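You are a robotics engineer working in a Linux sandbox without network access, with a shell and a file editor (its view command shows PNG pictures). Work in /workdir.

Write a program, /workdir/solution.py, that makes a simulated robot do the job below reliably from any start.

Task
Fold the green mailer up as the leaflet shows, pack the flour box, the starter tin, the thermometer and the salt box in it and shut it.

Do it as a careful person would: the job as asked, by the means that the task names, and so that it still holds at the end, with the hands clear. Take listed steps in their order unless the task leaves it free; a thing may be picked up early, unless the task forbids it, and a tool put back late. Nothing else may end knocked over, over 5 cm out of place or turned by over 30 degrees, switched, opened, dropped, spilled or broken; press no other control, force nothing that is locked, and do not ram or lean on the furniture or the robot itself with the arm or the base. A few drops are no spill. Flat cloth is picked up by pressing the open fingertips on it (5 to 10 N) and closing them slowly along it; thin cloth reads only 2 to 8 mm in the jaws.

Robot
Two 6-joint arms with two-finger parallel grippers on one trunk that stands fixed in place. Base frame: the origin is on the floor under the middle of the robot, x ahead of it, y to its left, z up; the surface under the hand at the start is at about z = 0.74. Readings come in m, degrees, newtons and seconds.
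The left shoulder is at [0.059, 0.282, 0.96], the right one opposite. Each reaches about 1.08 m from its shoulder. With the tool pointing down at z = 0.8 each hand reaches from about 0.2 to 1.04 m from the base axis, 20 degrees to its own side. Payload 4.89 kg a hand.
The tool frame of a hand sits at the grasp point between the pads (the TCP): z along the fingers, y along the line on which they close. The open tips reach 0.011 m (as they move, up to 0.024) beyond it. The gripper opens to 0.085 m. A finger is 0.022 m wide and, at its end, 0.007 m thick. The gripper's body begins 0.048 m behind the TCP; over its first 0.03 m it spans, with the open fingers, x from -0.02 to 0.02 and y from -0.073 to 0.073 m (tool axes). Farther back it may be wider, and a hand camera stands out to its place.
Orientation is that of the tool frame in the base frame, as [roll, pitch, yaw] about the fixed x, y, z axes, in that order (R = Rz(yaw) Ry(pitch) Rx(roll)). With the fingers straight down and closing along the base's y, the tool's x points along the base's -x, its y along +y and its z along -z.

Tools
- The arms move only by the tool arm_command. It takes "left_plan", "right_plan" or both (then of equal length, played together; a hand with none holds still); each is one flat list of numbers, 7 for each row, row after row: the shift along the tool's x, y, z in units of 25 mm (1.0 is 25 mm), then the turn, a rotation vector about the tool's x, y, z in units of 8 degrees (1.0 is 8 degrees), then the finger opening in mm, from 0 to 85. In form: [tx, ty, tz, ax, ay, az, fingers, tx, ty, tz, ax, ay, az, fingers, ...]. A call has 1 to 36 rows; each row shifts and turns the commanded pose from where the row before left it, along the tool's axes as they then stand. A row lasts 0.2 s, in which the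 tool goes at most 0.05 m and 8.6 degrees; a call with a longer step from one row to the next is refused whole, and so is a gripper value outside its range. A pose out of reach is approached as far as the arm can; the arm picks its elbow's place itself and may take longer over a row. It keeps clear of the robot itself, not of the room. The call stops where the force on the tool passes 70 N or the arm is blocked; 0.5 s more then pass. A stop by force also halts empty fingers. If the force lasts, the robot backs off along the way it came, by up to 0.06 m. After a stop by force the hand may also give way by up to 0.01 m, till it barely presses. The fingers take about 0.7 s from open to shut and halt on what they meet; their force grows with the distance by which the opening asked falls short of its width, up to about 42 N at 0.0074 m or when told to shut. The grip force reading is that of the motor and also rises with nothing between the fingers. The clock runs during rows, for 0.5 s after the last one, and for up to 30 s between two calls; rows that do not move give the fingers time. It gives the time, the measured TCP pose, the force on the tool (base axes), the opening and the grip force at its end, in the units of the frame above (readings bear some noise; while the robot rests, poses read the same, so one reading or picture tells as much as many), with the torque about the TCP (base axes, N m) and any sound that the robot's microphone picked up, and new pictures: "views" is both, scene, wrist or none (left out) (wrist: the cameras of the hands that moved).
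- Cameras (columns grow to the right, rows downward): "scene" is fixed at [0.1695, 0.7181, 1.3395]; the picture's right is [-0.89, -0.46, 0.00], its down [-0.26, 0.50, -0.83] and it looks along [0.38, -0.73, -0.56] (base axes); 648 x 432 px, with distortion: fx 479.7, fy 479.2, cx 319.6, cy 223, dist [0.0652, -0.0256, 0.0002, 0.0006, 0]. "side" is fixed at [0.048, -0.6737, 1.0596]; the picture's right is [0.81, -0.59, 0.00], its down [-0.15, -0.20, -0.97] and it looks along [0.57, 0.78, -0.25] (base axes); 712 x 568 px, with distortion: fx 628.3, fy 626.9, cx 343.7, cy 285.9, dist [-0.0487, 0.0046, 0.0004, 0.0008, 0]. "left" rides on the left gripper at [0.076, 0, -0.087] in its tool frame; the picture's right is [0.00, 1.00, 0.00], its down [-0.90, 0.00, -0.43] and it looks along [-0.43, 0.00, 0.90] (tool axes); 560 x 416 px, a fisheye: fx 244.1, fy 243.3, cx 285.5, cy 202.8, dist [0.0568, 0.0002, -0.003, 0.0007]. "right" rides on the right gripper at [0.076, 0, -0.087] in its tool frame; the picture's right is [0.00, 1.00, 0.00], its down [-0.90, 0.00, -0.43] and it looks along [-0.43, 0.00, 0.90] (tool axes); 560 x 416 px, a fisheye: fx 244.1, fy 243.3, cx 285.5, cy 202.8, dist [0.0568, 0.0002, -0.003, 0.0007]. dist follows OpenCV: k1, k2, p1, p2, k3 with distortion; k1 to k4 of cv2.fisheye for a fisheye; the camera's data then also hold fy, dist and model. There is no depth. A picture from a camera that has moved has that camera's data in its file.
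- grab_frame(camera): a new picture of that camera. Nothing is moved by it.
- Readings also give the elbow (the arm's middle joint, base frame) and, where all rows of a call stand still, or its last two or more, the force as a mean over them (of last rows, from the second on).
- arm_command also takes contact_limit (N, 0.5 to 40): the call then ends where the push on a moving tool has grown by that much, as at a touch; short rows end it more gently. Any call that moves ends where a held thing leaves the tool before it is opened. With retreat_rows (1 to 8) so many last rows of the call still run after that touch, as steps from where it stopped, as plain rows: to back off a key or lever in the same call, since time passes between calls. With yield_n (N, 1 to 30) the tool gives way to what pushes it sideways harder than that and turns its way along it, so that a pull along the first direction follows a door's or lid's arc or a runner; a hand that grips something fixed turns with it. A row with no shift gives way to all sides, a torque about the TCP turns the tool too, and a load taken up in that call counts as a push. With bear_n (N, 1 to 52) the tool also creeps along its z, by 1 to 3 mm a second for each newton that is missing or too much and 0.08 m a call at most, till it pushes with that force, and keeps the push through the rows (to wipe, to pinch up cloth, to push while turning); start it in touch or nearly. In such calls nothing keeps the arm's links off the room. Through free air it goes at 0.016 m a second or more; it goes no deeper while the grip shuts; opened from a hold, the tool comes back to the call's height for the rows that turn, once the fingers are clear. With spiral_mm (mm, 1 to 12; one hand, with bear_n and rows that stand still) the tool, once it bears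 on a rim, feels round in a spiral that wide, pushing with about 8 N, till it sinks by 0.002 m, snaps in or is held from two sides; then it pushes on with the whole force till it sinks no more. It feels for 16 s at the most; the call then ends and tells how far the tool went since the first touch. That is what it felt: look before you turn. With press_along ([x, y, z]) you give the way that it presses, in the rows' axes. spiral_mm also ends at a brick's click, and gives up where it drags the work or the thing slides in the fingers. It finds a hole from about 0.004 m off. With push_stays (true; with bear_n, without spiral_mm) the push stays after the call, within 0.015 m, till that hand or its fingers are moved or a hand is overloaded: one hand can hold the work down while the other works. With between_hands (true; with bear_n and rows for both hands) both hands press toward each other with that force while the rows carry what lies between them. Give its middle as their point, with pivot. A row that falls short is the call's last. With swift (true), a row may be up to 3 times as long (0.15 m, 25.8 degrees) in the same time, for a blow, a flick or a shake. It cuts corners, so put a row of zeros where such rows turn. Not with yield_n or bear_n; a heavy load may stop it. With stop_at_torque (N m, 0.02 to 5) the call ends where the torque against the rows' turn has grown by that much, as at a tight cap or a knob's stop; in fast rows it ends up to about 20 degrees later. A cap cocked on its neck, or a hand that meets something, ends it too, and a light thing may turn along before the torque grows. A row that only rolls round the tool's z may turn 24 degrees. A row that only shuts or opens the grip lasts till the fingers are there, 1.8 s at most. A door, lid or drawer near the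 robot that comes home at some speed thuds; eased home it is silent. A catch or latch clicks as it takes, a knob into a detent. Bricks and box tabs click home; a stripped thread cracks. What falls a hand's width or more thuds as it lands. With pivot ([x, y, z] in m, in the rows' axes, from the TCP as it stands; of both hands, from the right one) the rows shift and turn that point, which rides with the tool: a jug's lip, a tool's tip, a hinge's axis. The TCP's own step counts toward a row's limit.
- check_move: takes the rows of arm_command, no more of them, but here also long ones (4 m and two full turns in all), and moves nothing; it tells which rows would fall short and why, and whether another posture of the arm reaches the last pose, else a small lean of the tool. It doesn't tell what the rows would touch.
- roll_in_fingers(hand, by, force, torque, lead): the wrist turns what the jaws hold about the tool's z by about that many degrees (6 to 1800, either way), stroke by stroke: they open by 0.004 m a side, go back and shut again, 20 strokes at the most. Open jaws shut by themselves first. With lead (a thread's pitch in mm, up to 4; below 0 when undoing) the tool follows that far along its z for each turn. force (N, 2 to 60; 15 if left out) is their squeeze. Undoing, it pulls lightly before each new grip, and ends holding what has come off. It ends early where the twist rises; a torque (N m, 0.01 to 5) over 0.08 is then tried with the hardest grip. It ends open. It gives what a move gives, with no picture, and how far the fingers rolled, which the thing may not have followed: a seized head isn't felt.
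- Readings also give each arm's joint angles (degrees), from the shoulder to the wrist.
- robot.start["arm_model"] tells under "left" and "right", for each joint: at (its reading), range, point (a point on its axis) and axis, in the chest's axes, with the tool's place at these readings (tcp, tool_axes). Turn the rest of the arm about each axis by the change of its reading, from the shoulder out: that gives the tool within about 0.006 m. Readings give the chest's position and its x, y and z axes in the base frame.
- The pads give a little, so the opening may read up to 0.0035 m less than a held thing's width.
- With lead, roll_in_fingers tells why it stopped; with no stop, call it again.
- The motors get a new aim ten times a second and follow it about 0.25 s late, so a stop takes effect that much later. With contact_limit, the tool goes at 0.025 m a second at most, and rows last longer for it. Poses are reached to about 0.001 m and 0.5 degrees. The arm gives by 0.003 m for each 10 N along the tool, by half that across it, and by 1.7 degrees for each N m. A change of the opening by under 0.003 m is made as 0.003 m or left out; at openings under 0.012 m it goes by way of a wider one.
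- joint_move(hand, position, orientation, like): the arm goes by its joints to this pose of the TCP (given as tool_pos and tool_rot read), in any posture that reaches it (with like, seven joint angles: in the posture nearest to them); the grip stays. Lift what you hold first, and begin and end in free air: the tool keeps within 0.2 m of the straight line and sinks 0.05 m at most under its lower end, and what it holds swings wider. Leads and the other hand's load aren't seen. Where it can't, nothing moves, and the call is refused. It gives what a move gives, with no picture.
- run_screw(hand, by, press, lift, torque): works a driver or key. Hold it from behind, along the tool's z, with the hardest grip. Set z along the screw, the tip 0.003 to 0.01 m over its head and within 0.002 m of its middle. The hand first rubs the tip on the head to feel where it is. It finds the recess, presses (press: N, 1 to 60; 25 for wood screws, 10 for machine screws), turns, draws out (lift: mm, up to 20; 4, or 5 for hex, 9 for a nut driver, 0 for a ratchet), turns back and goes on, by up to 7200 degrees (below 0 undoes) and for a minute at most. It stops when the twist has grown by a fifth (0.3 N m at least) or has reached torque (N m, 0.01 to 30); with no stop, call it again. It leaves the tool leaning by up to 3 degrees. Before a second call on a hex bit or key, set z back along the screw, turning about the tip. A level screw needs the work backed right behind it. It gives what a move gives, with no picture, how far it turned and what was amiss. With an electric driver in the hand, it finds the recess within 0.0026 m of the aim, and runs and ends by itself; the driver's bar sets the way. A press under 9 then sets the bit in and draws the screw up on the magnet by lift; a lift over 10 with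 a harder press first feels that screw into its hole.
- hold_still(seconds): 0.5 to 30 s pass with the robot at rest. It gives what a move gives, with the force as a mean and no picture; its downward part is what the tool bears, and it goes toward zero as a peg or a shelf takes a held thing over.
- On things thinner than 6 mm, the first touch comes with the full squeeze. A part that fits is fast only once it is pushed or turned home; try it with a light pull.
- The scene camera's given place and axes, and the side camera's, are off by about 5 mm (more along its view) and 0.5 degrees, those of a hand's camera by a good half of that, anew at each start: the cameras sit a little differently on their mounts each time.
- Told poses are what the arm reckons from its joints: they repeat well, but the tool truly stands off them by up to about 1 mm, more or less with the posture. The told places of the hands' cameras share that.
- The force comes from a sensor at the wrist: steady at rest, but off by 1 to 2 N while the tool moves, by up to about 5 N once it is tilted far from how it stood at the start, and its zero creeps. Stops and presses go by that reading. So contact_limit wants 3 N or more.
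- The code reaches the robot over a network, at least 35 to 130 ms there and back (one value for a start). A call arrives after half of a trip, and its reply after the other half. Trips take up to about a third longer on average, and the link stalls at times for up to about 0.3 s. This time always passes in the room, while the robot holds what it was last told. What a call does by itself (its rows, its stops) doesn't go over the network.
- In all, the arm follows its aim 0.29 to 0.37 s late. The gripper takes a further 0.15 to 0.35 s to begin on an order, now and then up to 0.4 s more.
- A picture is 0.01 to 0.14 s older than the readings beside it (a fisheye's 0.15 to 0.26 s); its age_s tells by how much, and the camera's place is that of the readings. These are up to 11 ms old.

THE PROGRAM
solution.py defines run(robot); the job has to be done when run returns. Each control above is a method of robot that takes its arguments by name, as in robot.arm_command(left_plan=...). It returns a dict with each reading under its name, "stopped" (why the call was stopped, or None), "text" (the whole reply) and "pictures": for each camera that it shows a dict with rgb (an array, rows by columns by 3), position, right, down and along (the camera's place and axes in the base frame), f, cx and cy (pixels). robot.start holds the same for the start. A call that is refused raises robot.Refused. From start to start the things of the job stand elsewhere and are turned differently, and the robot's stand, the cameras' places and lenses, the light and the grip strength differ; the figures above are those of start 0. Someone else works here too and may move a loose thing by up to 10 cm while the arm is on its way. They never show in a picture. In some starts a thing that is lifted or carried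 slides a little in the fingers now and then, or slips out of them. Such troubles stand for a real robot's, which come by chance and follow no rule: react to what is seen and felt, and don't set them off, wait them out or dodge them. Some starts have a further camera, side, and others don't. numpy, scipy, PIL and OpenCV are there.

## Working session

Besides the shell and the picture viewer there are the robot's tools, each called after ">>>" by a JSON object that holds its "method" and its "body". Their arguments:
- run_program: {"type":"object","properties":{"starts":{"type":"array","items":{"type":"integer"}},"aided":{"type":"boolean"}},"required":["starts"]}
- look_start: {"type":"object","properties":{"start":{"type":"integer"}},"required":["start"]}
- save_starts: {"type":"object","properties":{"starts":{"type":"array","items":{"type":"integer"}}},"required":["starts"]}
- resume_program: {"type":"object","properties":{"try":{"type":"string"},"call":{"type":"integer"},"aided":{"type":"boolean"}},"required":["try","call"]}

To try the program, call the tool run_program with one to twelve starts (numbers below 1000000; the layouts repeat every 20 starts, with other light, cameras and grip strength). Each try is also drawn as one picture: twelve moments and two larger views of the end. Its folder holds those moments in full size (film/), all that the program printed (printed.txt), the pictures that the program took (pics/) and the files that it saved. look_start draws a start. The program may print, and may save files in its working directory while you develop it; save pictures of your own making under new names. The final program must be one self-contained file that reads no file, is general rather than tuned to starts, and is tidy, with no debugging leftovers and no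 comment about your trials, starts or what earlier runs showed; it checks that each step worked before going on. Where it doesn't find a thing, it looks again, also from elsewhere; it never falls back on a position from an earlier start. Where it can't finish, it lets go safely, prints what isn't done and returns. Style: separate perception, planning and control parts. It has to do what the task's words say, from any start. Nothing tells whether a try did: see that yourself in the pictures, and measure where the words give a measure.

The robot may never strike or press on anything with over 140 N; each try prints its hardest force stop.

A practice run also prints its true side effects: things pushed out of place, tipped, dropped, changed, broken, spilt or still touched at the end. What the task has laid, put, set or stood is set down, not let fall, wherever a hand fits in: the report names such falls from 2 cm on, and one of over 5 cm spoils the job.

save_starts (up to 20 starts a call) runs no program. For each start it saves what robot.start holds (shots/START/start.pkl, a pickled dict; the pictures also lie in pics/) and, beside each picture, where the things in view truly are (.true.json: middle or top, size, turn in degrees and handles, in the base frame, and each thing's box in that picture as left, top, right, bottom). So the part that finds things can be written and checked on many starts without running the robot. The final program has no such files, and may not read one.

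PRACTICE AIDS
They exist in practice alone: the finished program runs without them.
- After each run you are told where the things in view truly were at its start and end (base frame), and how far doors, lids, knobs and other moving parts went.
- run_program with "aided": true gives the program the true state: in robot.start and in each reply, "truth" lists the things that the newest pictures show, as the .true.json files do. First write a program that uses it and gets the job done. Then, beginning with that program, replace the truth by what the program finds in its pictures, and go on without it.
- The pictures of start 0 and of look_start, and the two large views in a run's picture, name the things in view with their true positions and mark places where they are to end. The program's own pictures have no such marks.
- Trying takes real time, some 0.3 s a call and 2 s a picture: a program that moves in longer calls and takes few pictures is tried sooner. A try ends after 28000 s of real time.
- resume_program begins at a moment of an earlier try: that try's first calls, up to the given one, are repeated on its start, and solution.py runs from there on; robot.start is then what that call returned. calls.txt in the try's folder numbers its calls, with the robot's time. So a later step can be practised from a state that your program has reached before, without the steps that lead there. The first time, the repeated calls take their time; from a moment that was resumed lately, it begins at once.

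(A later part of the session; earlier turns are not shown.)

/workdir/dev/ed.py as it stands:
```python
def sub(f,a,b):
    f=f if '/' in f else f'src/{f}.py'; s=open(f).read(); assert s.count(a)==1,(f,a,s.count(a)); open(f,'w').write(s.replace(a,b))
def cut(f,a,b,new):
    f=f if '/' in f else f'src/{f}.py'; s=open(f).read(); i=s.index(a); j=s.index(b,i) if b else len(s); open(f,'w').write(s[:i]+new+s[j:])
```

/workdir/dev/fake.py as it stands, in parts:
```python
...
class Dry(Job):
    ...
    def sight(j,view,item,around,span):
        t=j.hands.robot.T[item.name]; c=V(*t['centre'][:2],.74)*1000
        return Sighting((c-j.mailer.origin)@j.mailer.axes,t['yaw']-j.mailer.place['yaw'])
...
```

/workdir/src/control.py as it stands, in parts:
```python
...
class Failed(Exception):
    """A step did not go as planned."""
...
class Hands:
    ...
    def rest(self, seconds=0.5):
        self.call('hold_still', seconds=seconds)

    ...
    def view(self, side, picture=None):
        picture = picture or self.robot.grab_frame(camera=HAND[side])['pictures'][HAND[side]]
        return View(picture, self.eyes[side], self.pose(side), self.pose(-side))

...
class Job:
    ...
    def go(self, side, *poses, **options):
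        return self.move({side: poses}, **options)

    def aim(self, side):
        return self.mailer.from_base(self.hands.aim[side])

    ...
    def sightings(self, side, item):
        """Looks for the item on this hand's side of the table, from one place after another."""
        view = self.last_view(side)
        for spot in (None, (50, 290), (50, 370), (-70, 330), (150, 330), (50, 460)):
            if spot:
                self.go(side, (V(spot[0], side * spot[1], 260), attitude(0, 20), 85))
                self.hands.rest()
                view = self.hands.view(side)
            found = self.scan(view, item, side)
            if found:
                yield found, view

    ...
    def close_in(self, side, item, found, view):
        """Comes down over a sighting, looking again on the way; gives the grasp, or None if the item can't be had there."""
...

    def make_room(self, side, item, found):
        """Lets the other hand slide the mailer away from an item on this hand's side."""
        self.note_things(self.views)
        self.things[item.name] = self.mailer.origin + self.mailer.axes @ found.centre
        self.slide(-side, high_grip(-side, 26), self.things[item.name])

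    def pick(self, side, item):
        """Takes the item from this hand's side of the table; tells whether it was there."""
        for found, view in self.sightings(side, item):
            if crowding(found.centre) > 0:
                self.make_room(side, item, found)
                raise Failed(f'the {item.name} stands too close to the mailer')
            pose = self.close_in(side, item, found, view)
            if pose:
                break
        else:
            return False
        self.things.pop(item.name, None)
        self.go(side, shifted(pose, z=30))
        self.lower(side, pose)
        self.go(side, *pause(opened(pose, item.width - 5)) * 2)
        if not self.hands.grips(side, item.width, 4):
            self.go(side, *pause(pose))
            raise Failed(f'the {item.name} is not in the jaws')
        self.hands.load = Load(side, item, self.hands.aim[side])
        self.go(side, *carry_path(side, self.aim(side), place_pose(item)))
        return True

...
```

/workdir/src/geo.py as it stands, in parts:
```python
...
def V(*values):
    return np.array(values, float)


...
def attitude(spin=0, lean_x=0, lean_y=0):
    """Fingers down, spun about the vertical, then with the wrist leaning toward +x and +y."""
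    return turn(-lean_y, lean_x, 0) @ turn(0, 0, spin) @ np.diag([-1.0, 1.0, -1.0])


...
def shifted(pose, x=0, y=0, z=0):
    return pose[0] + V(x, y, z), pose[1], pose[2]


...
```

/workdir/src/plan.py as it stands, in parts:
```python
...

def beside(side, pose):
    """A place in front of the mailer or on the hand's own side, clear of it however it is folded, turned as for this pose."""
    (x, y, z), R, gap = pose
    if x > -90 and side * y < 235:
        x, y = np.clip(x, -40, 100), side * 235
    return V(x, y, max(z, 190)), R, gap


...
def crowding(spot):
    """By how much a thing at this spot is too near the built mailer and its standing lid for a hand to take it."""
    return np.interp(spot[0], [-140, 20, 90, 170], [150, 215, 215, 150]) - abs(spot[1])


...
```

View /workdir/tmp/a.png

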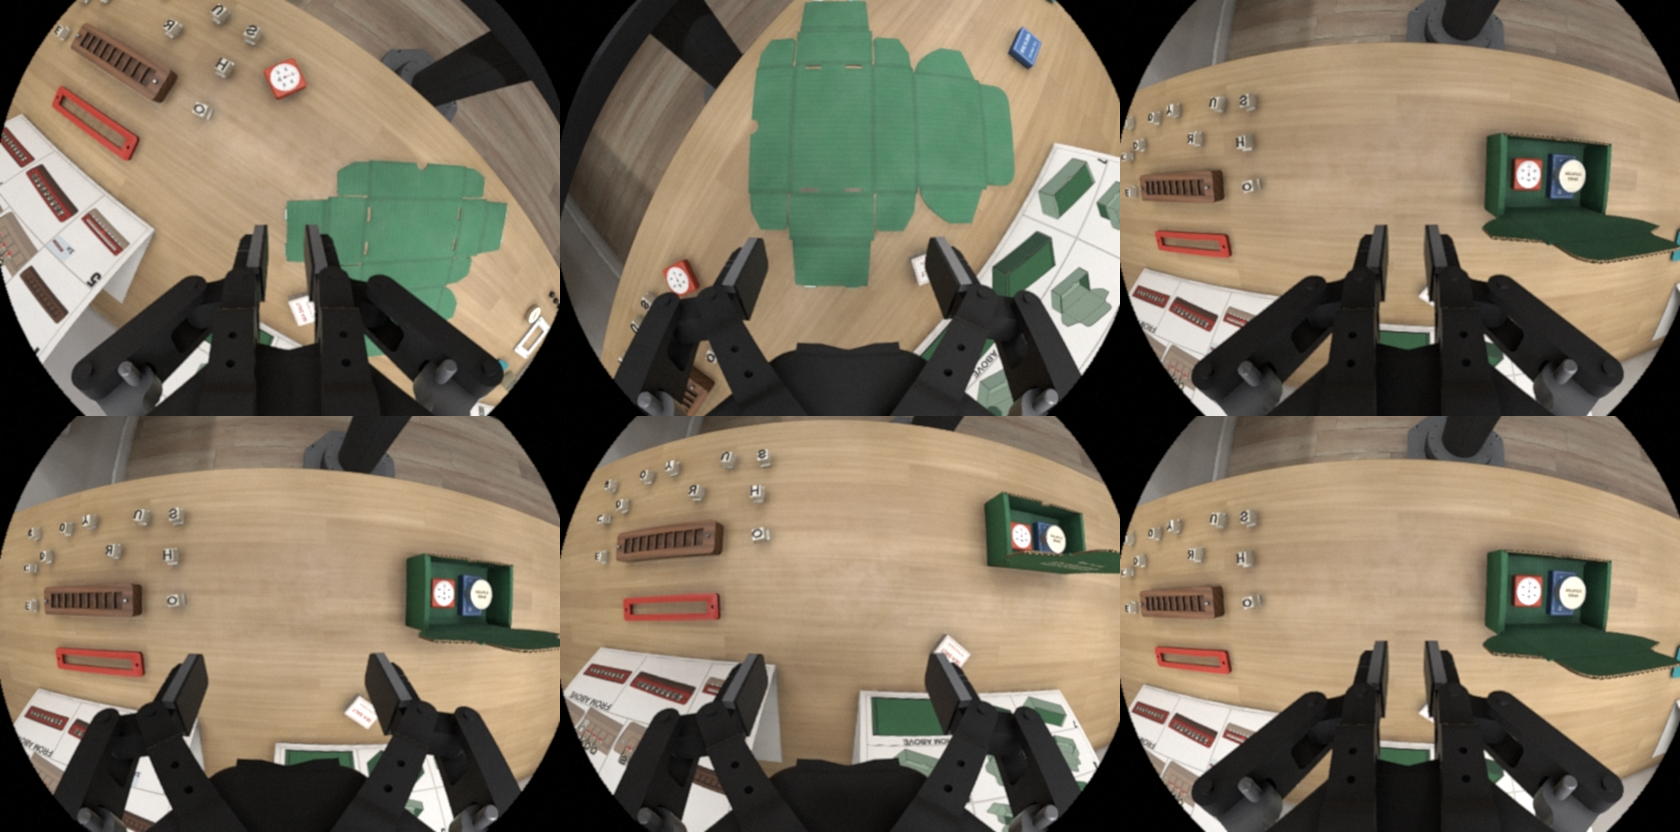

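```bash
cd /workdir && cat > tmp/e.py <<'E'
exec(open('dev/ed.py').read())
sub('control','''        for spot in (None, (50, 290), (50, 370), (-70, 330), (150, 330), (50, 460)):
            if spot:
                self.go(side, (V(spot[0], side * spot[1], 260), attitude(0, 20), 85))
                self.hands.rest()
''','''        for pose in (None, *search_poses(side)):
            if pose:
                self.go(side, pose)
                self.hands.rest()
''')
sub('control','''    def make_room(self, side, item, found):''','''    def confirmed(self, side, item, found):
        """Whether a look from a little further on shows the item at the same place."""
        self.go(side, shifted(self.aim(side), 30, 0, 30))
        self.hands.rest()
        return self.sight(self.hands.view(side), item, found.centre, 12) is not None

    def make_room(self, side, item, found):''')
sub('control','''            if crowding(found.centre) > 0:
                self.make_room(side, item, found)
                raise Failed(f'the {item.name} stands too close to the mailer')
            pose = self.close_in(side, item, found, view)
            if pose:
                break
''','''            if crowding(found.centre) <= 0:
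                pose = self.close_in(side, item, found, view)
                if pose:
                    break
            elif self.confirmed(side, item, found):
                self.make_room(side, item, found)
                raise Failed(f'the {item.name} stands too close to the mailer')
''')
sub('plan','''def beside(side, pose):''','''def search_poses(side):
    """Over the table on this side of the mailer, tilted forward and back in turn, so that the fingers hide different parts."""
    return [(V(x, side * y, 260), attitude(0, lean), 85) for x, y, lean in
            ((50, 290, 20), (130, 250, -15), (50, 380, 20), (130, 370, -15), (-70, 330, 20), (40, 300, -15), (50, 460, 20))]


def beside(side, pose):''')
E
python3 tmp/e.py; grep -n "LOOK\|DO" runs/068_start317/log.txt | sed -n 26,40p | cut -c1-90; cat dry; sed -n 1,200p dev/fake.py | grep -n "sight\|spot\|search" 
```

```text
215:LOOK [242] t511 q [0.77] at 595.7 -4.2 1.6  | F=91 B=90 lfe=90 lbe=90 lo=90 lt=90 li=9
217:DO [242] pack starter tin
236:LOOK [265] t543 q [0.76] at 595.5 -4.6 1.4  | F=92 B=90 lfe=90 lbe=90 lo=90 lt=90 li=9
238:DO [265] pack thermometer
258:LOOK [289] t571 q [0.75] at 595.1 -4.9 1.5  | F=92 B=90 lfe=90 lbe=90 lo=90 lt=90 li=9
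260:DO [289] pack salt box
285:LOOK [323] t606 q [0.73] at 595.0 -4.9 1.5  | F=93 B=90 lfe=90 lbe=90 lo=90 lt=90 li=9
287:DO [323] pack salt box
290:DO [323] slide 1
300:LOOK [337] t631 q [0.75] at 593.9 96.0 0.2  | F=91 B=90 lfe=90 lbe=90 lo=90 lt=90 li=9
302:DO [337] pack salt box
323:LOOK [363] t661 q [0.73] at 594.3 95.9 0.3  | F=91 B=90 lfe=90 lbe=90 lo=90 lt=90 li=9
325:DO [363] slide -1
334:LOOK [377] t686 q [0.72] at 593.3 -3.7 0.2  | F=91 B=90 lfe=90 lbe=90 lo=90 lt=90 li=9
336:DO [377] fold_wing 1
#!/bin/bash
(python3 dev/fake.py 0 0 1 2 3 4 5 6 7 8 9 > tmp/f0.txt 2>&1 &  python3 dev/fake.py 0 10 11 12 13 14 15 16 17 18 19 > tmp/f1.txt 2>&1; wait); cat tmp/f0.txt tmp/f1.txt | sed 's/ t=.*//' | cut -c1-130
68:    def sight(j,view,item,around,span):
```

```bash
cd /workdir && ls && wc -l src/*.py && diff -r old/src_067 src | head -150
```

```text
aa
dev
dry
lg
mk
nt
old
pics
runs
shots
sm
solution.py
src
start0
tmp
  615 src/control.py
  196 src/geo.py
  348 src/plan.py
  313 src/see.py
 1472 total
diff -r old/src_067/control.py src/control.py
398c398
<         self.fold(side, wing_stroke(side), **{f'{HAND[side]} wing': 100})
---
>         self.fold(side, wing_stroke(side), **{f'{HAND[side]} wing': 96})
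432,434c432,434
<         for spot in (None, (50, 290), (50, 370), (-70, 330), (150, 330), (50, 460)):
<             if spot:
<                 self.go(side, (V(spot[0], side * spot[1], 260), attitude(0, 20), 85))
---
>         for pose in (None, *search_poses(side)):
>             if pose:
>                 self.go(side, pose)
474a475,480
>     def confirmed(self, side, item, found):
>         """Whether a look from a little further on shows the item at the same place."""
>         self.go(side, shifted(self.aim(side), 30, 0, 30))
>         self.hands.rest()
>         return self.sight(self.hands.view(side), item, found.centre, 12) is not None
> 
484c490,494
<             if crowding(found.centre) > 0:
---
>             if crowding(found.centre) <= 0:
>                 pose = self.close_in(side, item, found, view)
>                 if pose:
>                     break
>             elif self.confirmed(side, item, found):
487,489d496
<             pose = self.close_in(side, item, found, view)
<             if pose:
<                 break
diff -r old/src_067/plan.py src/plan.py
39a40,45
> def search_poses(side):
>     """Over the table on this side of the mailer, tilted forward and back in turn, so that the fingers hide different parts."""
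>     return [(V(x, side * y, 260), attitude(0, lean), 85) for x, y, lean in
>             ((50, 290, 20), (130, 250, -15), (50, 380, 20), (130, 370, -15), (-70, 330, 20), (40, 300, -15), (50, 460, 20))]
> 
> 
280,281c286,287
<     return Stroke([*way_in, *(push(a) for a in range(-10, 171, 10))], 18,
<                   [*(push(a) for a in range(163, 66, -12)), backed(shifted(push(67), 0, 5 * side), 80)])
---
>     return Stroke([*way_in, *(push(a) for a in range(-10, 161, 10))], 18,
>                   [*(push(a) for a in range(151, 66, -12)), backed(shifted(push(67), 0, 5 * side), 80)])
```

```bash
cd /workdir && cat src/control.py
```

```text
# ---------------------------------------------------------------- control

class Failed(Exception):
    """A step did not go as planned."""


# A thing in a hand, and the pose in the base frame in which it was taken.
Load = namedtuple('Load', 'side item taken')


class Hands:
    """Moves the arms through poses in the base frame and reads their sensors."""

    def __init__(self, robot):
        self.robot, self.reply = robot, robot.start
        self.aim = {side: self.pose(side) for side in HAND}
        self.eyes = {side: Eye(robot.start['pictures'][hand]) for side, hand in HAND.items()}
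        self.bearing, self.load, self.clicks = None, None, 0

    def call(self, tool, **arguments):
        try:
            self.reply = getattr(self.robot, tool)(**arguments)
        except self.robot.Refused as refusal:
            raise Failed(f'the robot refused a move: {refusal}')
        self.clicks += sum(line.count('click') for line in self.reply['text'].splitlines() if line.startswith('heard'))

    def pose(self, side):
        position, angles, opening = (self.reply[f'{HAND[side]}_{name}'] for name in ('tool_pos', 'tool_rot', 'opening'))
        return V(*position) * 1000, Rotation.from_euler('xyz', angles, degrees=True).as_matrix(), min(opening * 1000, 85)

    def force(self, side):
        return V(*self.reply[f'{HAND[side]}_contact_force'])

    def grips(self, side, width, tolerance):
        return abs(self.pose(side)[2] - width) < tolerance and self.reply[f'{HAND[side]}_gripper_force'] > 6

    def rest(self, seconds=0.5):
        self.call('hold_still', seconds=seconds)

    def adopt(self, side):
        """Takes the measured pose for the commanded one."""
        self.aim[side] = *self.pose(side)[:2], self.aim[side][2]

    def settle(self):
        """Lets the free hands come to rest, and takes up any drift between their commanded and measured poses."""
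        self.rest()
        for side in HAND:
            if side != self.bearing and max(separation(self.aim[side], self.pose(side)) / (2.2, 1.5)) > 1:
                self.adopt(side)

    def view(self, side, picture=None):
        picture = picture or self.robot.grab_frame(camera=HAND[side])['pictures'][HAND[side]]
        return View(picture, self.eyes[side], self.pose(side), self.pose(-side))

    def plans(self, paths):
        """The arguments that ask the robot for these paths."""
        def rows(path):
            return [float(number) for (p, R, _), (q, Q, gap) in zip(path, path[1:])
                    for number in (*((q - p) @ R / 25), *(rotation_vector(R.T @ Q) / 8), np.clip(gap, 0, 85))]
        return {f'{HAND[side]}_plan': rows([self.aim[side], *path]) for side, path in paths.items()}

    def reaches(self, side, path):
        return 'short' not in self.robot.check_move(**self.plans({side: path}))['text']

    def move(self, paths, step=40, **options):
        """Takes each hand through its list of poses, in time with the other; tells whether a touch ended the move."""
        paths = in_rows(self.aim, paths, step)
        for _ in range(40):
            before = dict(self.aim)
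            self.call('arm_command', **self.plans({side: path[:36] for side, path in paths.items()}), **options)
            self.aim.update({side: path[:36][-1] for side, path in paths.items()})
            stop, short = self.reply['stopped'], 'out of reach' in self.reply['text']
            for side in HAND if stop else paths if short else ():
                self.adopt(side)
            if self.load and not self.grips(self.load.side, self.load.item.width, 4):
                self.load = None
                raise Failed('the thing left the fingers')
            if short:
                raise Failed('a pose is out of reach')
            if stop and 'left the tool' not in stop:
                if 'contact_limit' in options:
                    return True
                raise Failed(f'the arm was stopped: {stop}')
            paths = {side: path[int(re.search(r'row (\d+)', stop)[1]) - 1 if stop else 36:] for side, path in paths.items()}
            if not all(paths.values()):
                return False
            if stop:
                held = {side: [before[side]] for side in HAND if side not in paths and side != self.bearing}
                paths = in_rows(self.aim, {**held, **paths}, step)
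        raise Failed('the arm keeps being stopped')

    def bear(self, side, force):
        """Presses straight down from where the hand is, and keeps that up until the hand is moved."""
        self.call('arm_command', **self.plans({side: [self.aim[side]] * 6}), bear_n=force, push_stays=True,
                  press_along=(-self.aim[side][1][2]).tolist())
        self.adopt(side)
        self.bearing = side
        if self.force(side)[2] < 0.6 * force:
            raise Failed('the hold did not take')


class Job:
    """The steps of the task. The lead hand is the one on whose side the lid lies nearer to the robot."""

    def __init__(self, robot):
        self.hands, self.mailer = Hands(robot), Mailer(560, 0, 0)
        self.lead, self.views, self.things, self.pinching, self.taken_over_wall, self.done = 1, [], {}, set(), set(), set()

    # ---- moving about

    def move(self, paths, **options):
        return self.hands.move({side: [self.mailer.to_base(pose) for pose in path] for side, path in paths.items()}, **options)

    def go(self, side, *poses, **options):
        return self.move({side: poses}, **options)

    def aim(self, side):
        return self.mailer.from_base(self.hands.aim[side])

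    def force(self, side):
        return self.hands.force(side) @ self.mailer.axes

    def approach(self, side, *poses):
        self.go(side, beside(side, poses[0]), *poses)

    def lower(self, side, pose, limit=6):
        if self.go(side, pose, contact_limit=limit):
            raise Failed('something is in the way')

    def withdraw(self, side):
        """Draws a hand that is still at work back along its fingers."""
        if self.hands.bearing == side:
            self.go(side, shifted(self.aim(side), z=12), step=4)
            self.hands.bearing = None
        elif side in self.pinching:
            self.unpinch(side)
        pose = self.aim(side)
        if pose[0][2] < 130:
            try:
                self.go(side, backed(pose, min(130 - pose[0][2], 90) / max(-pose[1][2, 2], 0.7)))
            except Failed:
                self.go(side, shifted(self.aim(side), z=60))

    def park(self):
        for side in sorted(HAND, key=lambda side: side == self.hands.bearing or side in self.pinching):
            self.withdraw(side)
        paths = {side: [beside(side, self.aim(side)), look_pose(side, self.mailer.place['yaw'])] for side in HAND}
        if self.hands.load:
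            side = self.hands.load.side
            paths[side][1] = opened(paths[side][1], self.aim(side)[2])
        self.move({side: path for side, path in paths.items() if max(separation(self.aim(side), path[-1])) > 4}
                  or {self.lead: [self.aim(self.lead)]})
        self.hands.settle()

    # ---- looking

    def find_mailer(self):
        """Finds the flat blank, and from views of it the errors of the cameras' mounts."""
        views = [self.hands.view(side, self.hands.reply['pictures'][hand]) for side, hand in HAND.items()]
        self.seek(views)
        for _ in range(3):
            self.lead = 1 if self.mailer.place['yaw'] >= 0 else -1
            self.look()
            felt_at = self.mailer.origin
            self.feel_height(-self.lead)
            self.look()
            for view in self.views:
                view.eye.table_colour = table_colour(view, self.mailer)
            views = [self.hands.view(side, view.picture) for side, view in zip(HAND, self.views)]
            for side in HAND:
                self.go(side, overhead_pose(side))
                self.hands.settle()
                views.append(self.hands.view(side))
                self.park()
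            if min(fit(views, self.mailer, cameras=True)) > 0.4 and np.linalg.norm(self.mailer.origin - felt_at) < 25:
                self.note_things(views)
                return self.look()
            for eye in self.hands.eyes.values():
                eye.error[:] = 0
        raise Failed('the views of the blank do not agree')

    def feel_height(self, side):
        """Learns the table's height by touching the flat blank."""
        pose = at_front_edge(side, (80, CARD), (80, CARD))
        self.approach(side, shifted(pose, z=70), shifted(pose, z=25))
        self.hands.rest()
        unloaded = self.force(side)[2]
        if not self.go(side, shifted(pose, z=-15), contact_limit=4):
            raise Failed('the blank was not felt')
        self.hands.rest()
        self.hands.adopt(side)
        self.mailer.place['z'] += self.aim(side)[0][2] - pose[0][2] + (self.force(side)[2] - unloaded) / STIFFNESS

    def seek(self, views):
        """Searches the table for the mailer, in these views and if need be from other places."""
        for x in (None, 450, 650):
            if x:
                self.hands.move({side: [(V(x, side * 220, TABLE + 320), attitude(0, 15), 85)] for side in HAND})
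                self.hands.settle()
                views = [self.hands.view(side) for side in HAND]
            self.mailer.place.update(x=560, y=0, yaw=0)
            search(views, self.mailer, 260, 64)
            if max(fit(views, self.mailer)) > 0.35:
                return
        raise Failed('the mailer is not to be seen')

    def look(self, *doubts):
        """Takes the hands clear and brings the mailer's place and angles up to date.

        Each doubt is a list of the ways in which some creases may stand.
        """
        for _ in range(3):
            self.park()
            self.views = [self.hands.view(side) for side in HAND]
            before = self.mailer.origin
            if locate(self.views, self.mailer, doubts) < 0.3:
                self.seek(self.views)
            elif np.linalg.norm(self.mailer.origin - before) < 25:
                return
        raise Failed('the mailer does not look as it should')

    def last_view(self, side):
        return self.views[list(HAND).index(side)]

    def sight(self, view, item, around, span):
        """The item's place and turn in the mailer's frame, sought round a point in that frame; or None."""
        found = find_item(view, item, self.mailer.origin + self.mailer.axes @ around + UP * item.height, span)
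        return found and Sighting((found.centre - self.mailer.origin) @ self.mailer.axes, found.yaw - self.mailer.place['yaw'])

    def scan(self, view, item, side):
        """Like sight, for all of the table that lies on this side of the mailer."""
        return self.sight(view, item, V(620 - self.mailer.place['x'], side * 270, 0) @ self.mailer.axes, (320, 300))

    def note_things(self, views):
        """Notes where in the base frame these views show the things that are still to be packed."""
        for item in ITEMS:
            for view in views:
                found = item.name not in self.done and view.eye is self.hands.eyes[item.side] and self.scan(view, item, item.side)
                if found:
                    self.things[item.name] = self.mailer.origin + self.mailer.axes @ found.centre

    def survey(self):
        """Notes the things' places, with a further look at the part of the table that the fingers usually hide."""
        self.move({side: [look_pose(side, self.mailer.place['yaw'], -15)] for side in HAND})
        self.hands.settle()
        self.note_things([self.hands.view(side) for side in HAND] + self.views)

    def check_place(self, side):
        """Makes sure, through this hand's camera, that the mailer is still where it was."""
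        self.hands.rest()
        if displaced(self.last_view(side), self.hands.view(side), self.mailer):
            raise Failed('the mailer has been moved')

    # ---- holding

    def press(self, side, pose, force):
        self.approach(side, shifted(pose, z=80), shifted(pose, z=30))
        self.lower(side, shifted(pose, z=5))
        self.hands.bear(side, force)

    def pinch(self, side, pose):
        self.approach(side, backed(pose, 130), backed(pose, 45))
        self.lower(side, pose)
        self.pinching.add(side)
        self.go(side, *pause(opened(pose, 0)) * 2)
        if not self.hands.grips(side, CARD, 2):
            raise Failed('the front wall is not in the jaws')
        self.check_place(-side)

    def unpinch(self, side):
        self.go(side, *pause(opened(self.aim(side), 26)))
        self.pinching.remove(side)

    def fold(self, side, stroke, **angles):
        self.approach(side, *stroke.push)
        self.hands.rest(stroke.dwell)
        self.mailer.angles.update(angles)
        self.go(side, *stroke.leave)

    # ---- folding

    def crease_front(self, push):
        side = -self.lead
        self.press(self.lead, base_hold(), 34)
        self.check_place(side)
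        start = at_front_edge(side, (-7, 0), (-12, 1.3))
        self.go(side, shifted(start, -20, 20 * side, 70), *pause(shifted(start, z=8)))
        self.go(side, start, step=3)
        self.hands.rest()
        unloaded, depth = self.force(side)[0], EDGE_GIVE
        while True:
            self.go(side, edge_push(side, depth), step=2)
            missing = push - (unloaded - self.force(side)[0])
            if missing < 0.7:
                break
            depth += max((missing + 0.3) / STIFFNESS, 0.7)
            if depth > 16:
                self.mailer.place['z'] -= 0.5
                raise Failed('the edge of the front wall was not felt')
        handover, lift, way_out = scoop_path(side, depth)
        self.go(side, *handover, step=1.5)
        self.go(side, *lift)
        self.mailer.angles['front'] = 34
        self.go(side, *way_out)

    def crease_back(self):
        holder = self.lead
        self.press(holder, back_hold(holder), 22)
        self.check_place(-holder)
        self.fold(-holder, base_stroke(-holder, self.mailer.angles['front']), base=45, back=45)
        self.withdraw(holder)
        self.hands.settle()
        self.mailer.angles.update(base=0, back=38)
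        self.go(holder, *base_down(holder))

    def raise_wall(self, wall, side, plan):
        self.press(-side, flap_hold(-side), 34)
        self.check_place(side)
        self.fold(side, plan(side, self.mailer.angles[wall]), **{wall: 95}, **{f'{hand} {wall} ear': -38 for hand in HAND.values()})

    def slide(self, side, grip, *wanted):
        """Takes the mailer by its front wall and slides it to a handier place, if there is one; the other hand goes along."""
        goal = handier_place(self.mailer, list(self.things.values()), wanted)
        if goal is not None:
            self.park()
            self.pinch(side, grip)
            now = [self.mailer.place[key] for key in ('x', 'y', 'yaw')]
            self.hands.move({hand: [Mailer(*place).to_base(pose) for place in np.linspace(now, goal, 16)[1:]]
                             for hand, pose in ((side, opened(grip, 0)), (-side, self.aim(-side)))})
            self.mailer.place.update(zip(('x', 'y', 'yaw'), goal))

    def slide_into_reach(self):
        self.survey()
        self.slide(-self.lead, wall_grip(-self.lead, 44))
        self.done.add('slide')

    def fold_ears(self, side):
        self.pinch(-side, wall_grip(-side, 44))
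        for wall in ('back', 'front'):
            name = f'{HAND[side]} {wall} ear'
            if self.mailer.angles[name] < 60:
                self.fold(side, ear_stroke(side, wall), **{name: 80})

    def right_back_wall(self):
        self.pinch(-self.lead, wall_grip(-self.lead, 44))
        self.fold(self.lead, upright_stroke(self.lead, self.mailer.angles['back']), back=91)

    def get_under_side_flap(self, side):
        """Tips the mailer by its front wall for as long as the other hand takes to get under the flap."""
        *way_in, under = under_side_flap(side)
        self.approach(side, way_in[0])
        self.move({-side: [wall_grip(-side, 0, roll) for roll in (5, 10, 14)], side: way_in})
        blocked = self.go(side, under, step=3, contact_limit=4)
        if blocked:
            self.go(side, way_in[-1])
        self.go(-side, *(wall_grip(-side, 0, roll) for roll in (10, 5, 0)))
        if blocked or self.force(-side)[2] > 12:
            raise Failed('the side flap did not come up')

    def roll_side_wall(self, side):
        outer = self.mailer.angles[f'{HAND[side]} outer']
        self.pinch(-side, wall_grip(-side, 44))
        if outer < 25:
            self.get_under_side_flap(side)
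            self.go(side, *side_wall_path(side))
        else:
            self.fold(side, top_strip_stroke(side, outer))
            self.go(side, *sprung_wall_path(side))
        self.go(side, astride_side_wall(side, 42, 22), step=5)
        self.latch_side_wall(side)

    def latch_side_wall(self, side):
        """Squeezes the rolled wall flat and slides down it, which draws its tabs into their slots; then presses it home."""
        self.hands.clicks = 0
        for gap in (8, 7, 6):
            self.pinching.add(side)
            self.go(side, *squeeze_path(side, gap))
            flat = self.hands.pose(side)[2] < 12
            if flat:
                self.go(side, shifted(self.aim(side), z=-20), step=2)
            self.unpinch(side)
            if self.hands.clicks >= 2:
                break
        if not flat:
            raise Failed('the side wall does not fold flat')
        self.withdraw(side)
        top = on_side_wall(side)
        self.go(side, *pause(shifted(top, z=20)) * 2, shifted(top, z=6))
        self.go(side, shifted(top, z=-16), *pause(shifted(top, z=-16)), shifted(top, z=6), step=2)
        if self.hands.clicks < 2:
            raise Failed('the tabs of the side wall did not click')
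        self.mailer.angles.update({name: 90 for name in BUILT if name.startswith(HAND[side])})

    def fold_wing(self, side):
        self.pinch(-side, high_grip(-side, 26))
        self.fold(side, wing_stroke(side), **{f'{HAND[side]} wing': 96})

    def hold_rim(self):
        self.press(-self.lead, rim_hold(-self.lead), 32)
        self.check_place(self.lead)

    def crease_lid(self):
        down, crease = lid_down(self.lead, self.mailer.angles['lid'], self.mailer.angles['tuck'])
        self.hold_rim()
        self.approach(self.lead, *down)
        self.go(self.lead, *crease, step=7)
        self.mailer.angles.update(lid=48, tuck=58)

    def tuck_in(self):
        start, *path = tuck_path(self.lead, self.mailer.angles['lid'], self.mailer.angles['tuck'])
        self.hold_rim()
        self.approach(self.lead, start)
        self.go(self.lead, *path, step=6)
        self.mailer.angles.update(lid=71, tuck=102)

    def press_lid_home(self):
        side = self.lead
        self.approach(side, shifted(on_lid(side), z=55))
        self.check_place(-side)
        self.go(side, shifted(on_lid(side), z=-4), step=5)
        self.hands.rest(10)
        self.mailer.angles.update(front=90, lid=90, tuck=90)
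        self.go(side, shifted(on_lid(side), z=8), step=6)

    # ---- packing

    def sightings(self, side, item):
        """Looks for the item on this hand's side of the table, from one place after another."""
        view = self.last_view(side)
        for pose in (None, *search_poses(side)):
            if pose:
                self.go(side, pose)
                self.hands.rest()
                view = self.hands.view(side)
            found = self.scan(view, item, side)
            if found:
                yield found, view

    def grasp(self, side, view, item, found):
        """Of the (yaw, lean) of the hand that take the item and that the arm reaches, the roomiest; or None."""
        period = 30 if item.round else 90 if item.length == item.width else 180
        yaws = np.arange((0 if item.round else found.yaw + 150) % period - 150, 151, period)

        def cost(way):
            yaw, lean = way
            room = self.mailer.origin + finger_room(item, found.centre, yaw) @ self.mailer.axes.T
            free = min(clearance(shifted(pick_pose(item, found.centre, *way), z=z), self.mailer) for z in (0, 55, 110))
            return clutter(view, room) + max(0, 25 - free) / 40 + (yaw / 400) ** 2 + 0.7 * (lean != PACKING_LEAN)

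        for way in sorted(((yaw, lean) for yaw in yaws for lean in (PACKING_LEAN, 0)), key=cost):
            pose = pick_pose(item, found.centre, *way)
            if self.hands.reaches(side, [self.mailer.to_base(shifted(pose, x, 0, z)) for x, z in ((0, 110), (-5, 0))]):
                return way
        return None

    def close_in(self, side, item, found, view):
        """Comes down over a sighting, looking again on the way; gives the grasp, or None if the item can't be had there."""
        way = self.grasp(side, view, item, found)
        if not way:
            return None
        for height, span in ((110, 25), (55, 8)):
            self.go(side, shifted(pick_pose(item, found.centre, *way), z=height))
            self.hands.rest()
            view = self.hands.view(side)
            found = self.sight(view, item, found.centre, span)
            if found and height > 100:
                way = self.grasp(side, view, item, found)
            if not (found and way):
                self.go(side, shifted(self.aim(side), z=200 - height))
                return None
        return pick_pose(item, found.centre, *way)

    def confirmed(self, side, item, found):
        """Whether a look from a little further on shows the item at the same place."""
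        self.go(side, shifted(self.aim(side), 30, 0, 30))
        self.hands.rest()
        return self.sight(self.hands.view(side), item, found.centre, 12) is not None

    def make_room(self, side, item, found):
        """Lets the other hand slide the mailer away from an item on this hand's side."""
        self.note_things(self.views)
        self.things[item.name] = self.mailer.origin + self.mailer.axes @ found.centre
        self.slide(-side, high_grip(-side, 26), self.things[item.name])

    def pick(self, side, item):
        """Takes the item from this hand's side of the table; tells whether it was there."""
        for found, view in self.sightings(side, item):
            if crowding(found.centre) <= 0:
                pose = self.close_in(side, item, found, view)
                if pose:
                    break
            elif self.confirmed(side, item, found):
                self.make_room(side, item, found)
                raise Failed(f'the {item.name} stands too close to the mailer')
        else:
            return False
        self.things.pop(item.name, None)
        self.go(side, shifted(pose, z=30))
        self.lower(side, pose)
        self.go(side, *pause(opened(pose, item.width - 5)) * 2)
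        if not self.hands.grips(side, item.width, 4):
            self.go(side, *pause(pose))
            raise Failed(f'the {item.name} is not in the jaws')
        self.hands.load = Load(side, item, self.hands.aim[side])
        self.go(side, *carry_path(side, self.aim(side), place_pose(item)))
        return True

    def set_down(self, pose):
        """Lowers the load toward this pose until it touches, and lets go of it."""
        side, item, _ = self.hands.load
        if not self.go(side, shifted(pose, z=-22), contact_limit=3) or self.aim(side)[0][2] > pose[0][2] + 17:
            raise Failed(f'the {item.name} does not come to rest where it should')
        self.hands.load = None
        self.go(side, *pause(opened(self.aim(side), item.width + 5)) * 2)
        self.go(side, shifted(self.aim(side), z=90))

    def pack(self, item):
        if not self.hands.load and not self.pick(item.side, item):
            if item.name in self.taken_over_wall:
                return self.done.add(item.name)
            if not self.pick(-item.side, item):
                raise Failed(f'the {item.name} is not to be seen within reach')
        side, place = self.hands.load.side, place_pose(item)
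        self.go(side, by_wall(side, place, 66))
        self.check_place(-side)
        self.taken_over_wall.add(item.name)
        self.go(side, by_wall(side, place, 106), shifted(place, z=106 - place[0][2]), shifted(place, z=30))
        self.set_down(place)
        self.done.add(item.name)

    def give_up(self):
        """Puts back what a hand still holds and takes both hands clear."""
        if self.hands.load:
            with suppress(Failed):
                taken = self.mailer.from_base(self.hands.load.taken)
                self.approach(self.hands.load.side, shifted(taken, z=110), shifted(taken, z=25))
                self.set_down(taken)
        for side in HAND:
            with suppress(Failed):
                self.withdraw(side)
        with suppress(Failed):
            self.park()

    # ---- the order of things

    def achieve(self, goal, done, action, *doubts):
        """Repeats an action, each time followed by a look, until its goal is reached."""
        trouble = None
        for _ in range(5):
            if done():
                return
            try:
                trouble = action()
            except Failed as failure:
                trouble = failure
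            self.look(*doubts)
        if not done():
            raise Failed(f'could not {goal}' + (f' ({trouble})' if trouble else ''))

    def bend(self, creases, least, action, *doubts):
        self.achieve(f'fold the {" and the ".join(creases)}', lambda: all(self.mailer.angles[name] >= least for name in creases),
                     action, *doubts)

    def build(self):
        def stands(name, low=0, high=110):
            return [{name: angle} for angle in range(low, high, 5)]

        pushes = iter((11.5, 12.5, 13.5, 14.5, 15.5))
        self.bend(['front'], 20, lambda: self.crease_front(next(pushes)), stands('front'))
        tipped = [{'base': base, 'back': angle} for angle in range(0, 70, 5) for base in (0, angle)]
        self.achieve('crease the back wall', lambda: self.mailer.angles['back'] >= 22 and self.mailer.angles['base'] < 5,
                     self.crease_back, tipped, stands('front'))
        self.bend(['back'], 84, lambda: self.raise_wall('back', self.lead, back_stroke), stands('back'))
        self.bend(['front'], 80, lambda: self.raise_wall('front', self.lead, front_stroke), stands('front'))
        self.achieve('slide the mailer into reach', lambda: 'slide' in self.done, self.slide_into_reach)
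        for side in (self.lead, -self.lead):
            ears = [f'{HAND[side]} {wall} ear' for wall in ('back', 'front')]
            self.bend(ears, 60, lambda: self.fold_ears(side), stands('back', 70), *([{ear: -38}, {ear: 80}] for ear in ears))
        self.bend(['back'], 86, self.right_back_wall, stands('back', 70))
        for side in (self.lead, -self.lead):
            outer, top, inner = (f'{HAND[side]} {name}' for name in ('outer', 'top', 'inner'))
            curls = [{outer: a, top: b, inner: c} for a in range(0, 71, 10) for b, c in ((0, 0), (40, 10), (40, 60))]
            self.achieve(f'latch the {HAND[side]} side wall', lambda: self.mailer.angles[inner] == 90,
                         lambda: self.roll_side_wall(side), curls)
        self.mailer.angles['back'] = 90

    def fill(self):
        for item in ITEMS:
            self.achieve(f'pack the {item.name}', lambda: item.name in self.done, lambda: self.pack(item))
        self.achieve('slide the mailer back into reach', lambda: handier_place(self.mailer, []) is None,
                     lambda: self.slide(-self.lead, high_grip(-self.lead, 26)))

    def close(self):
        for side in (self.lead, -self.lead):
            wing = f'{HAND[side]} wing'
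            self.bend([wing], 80, lambda: self.fold_wing(side), [{wing: angle} for angle in range(0, 71, 10)])
        ajar = [{'lid': lid, 'tuck': tuck} for lid in range(0, 57, 8) for tuck in (0, 30, 60)]
        ajar += [{'lid': lid, 'tuck': 175 - lid} for lid in (64, 72, 80)]
        self.bend(['tuck'], 40, self.crease_lid, ajar)
        self.bend(['lid'], 61, self.tuck_in, ajar)
        self.bend(['lid'], 84, lambda: self.press_lid_home() if self.mailer.angles['lid'] >= 61 else self.tuck_in(), ajar)


def run(robot):
    job = Job(robot)
    stages = {'find the mailer': job.find_mailer, 'fold it up': job.build, 'pack it': job.fill, 'shut it': job.close}
    for index, stage in enumerate(stages.values()):
        try:
            stage()
        except Failed as failure:
            print(f'Stopped: {failure}. Not done: {", ".join(list(stages)[index:])}.')
            return job.give_up()
    print('The mailer is folded, packed and shut.')
```

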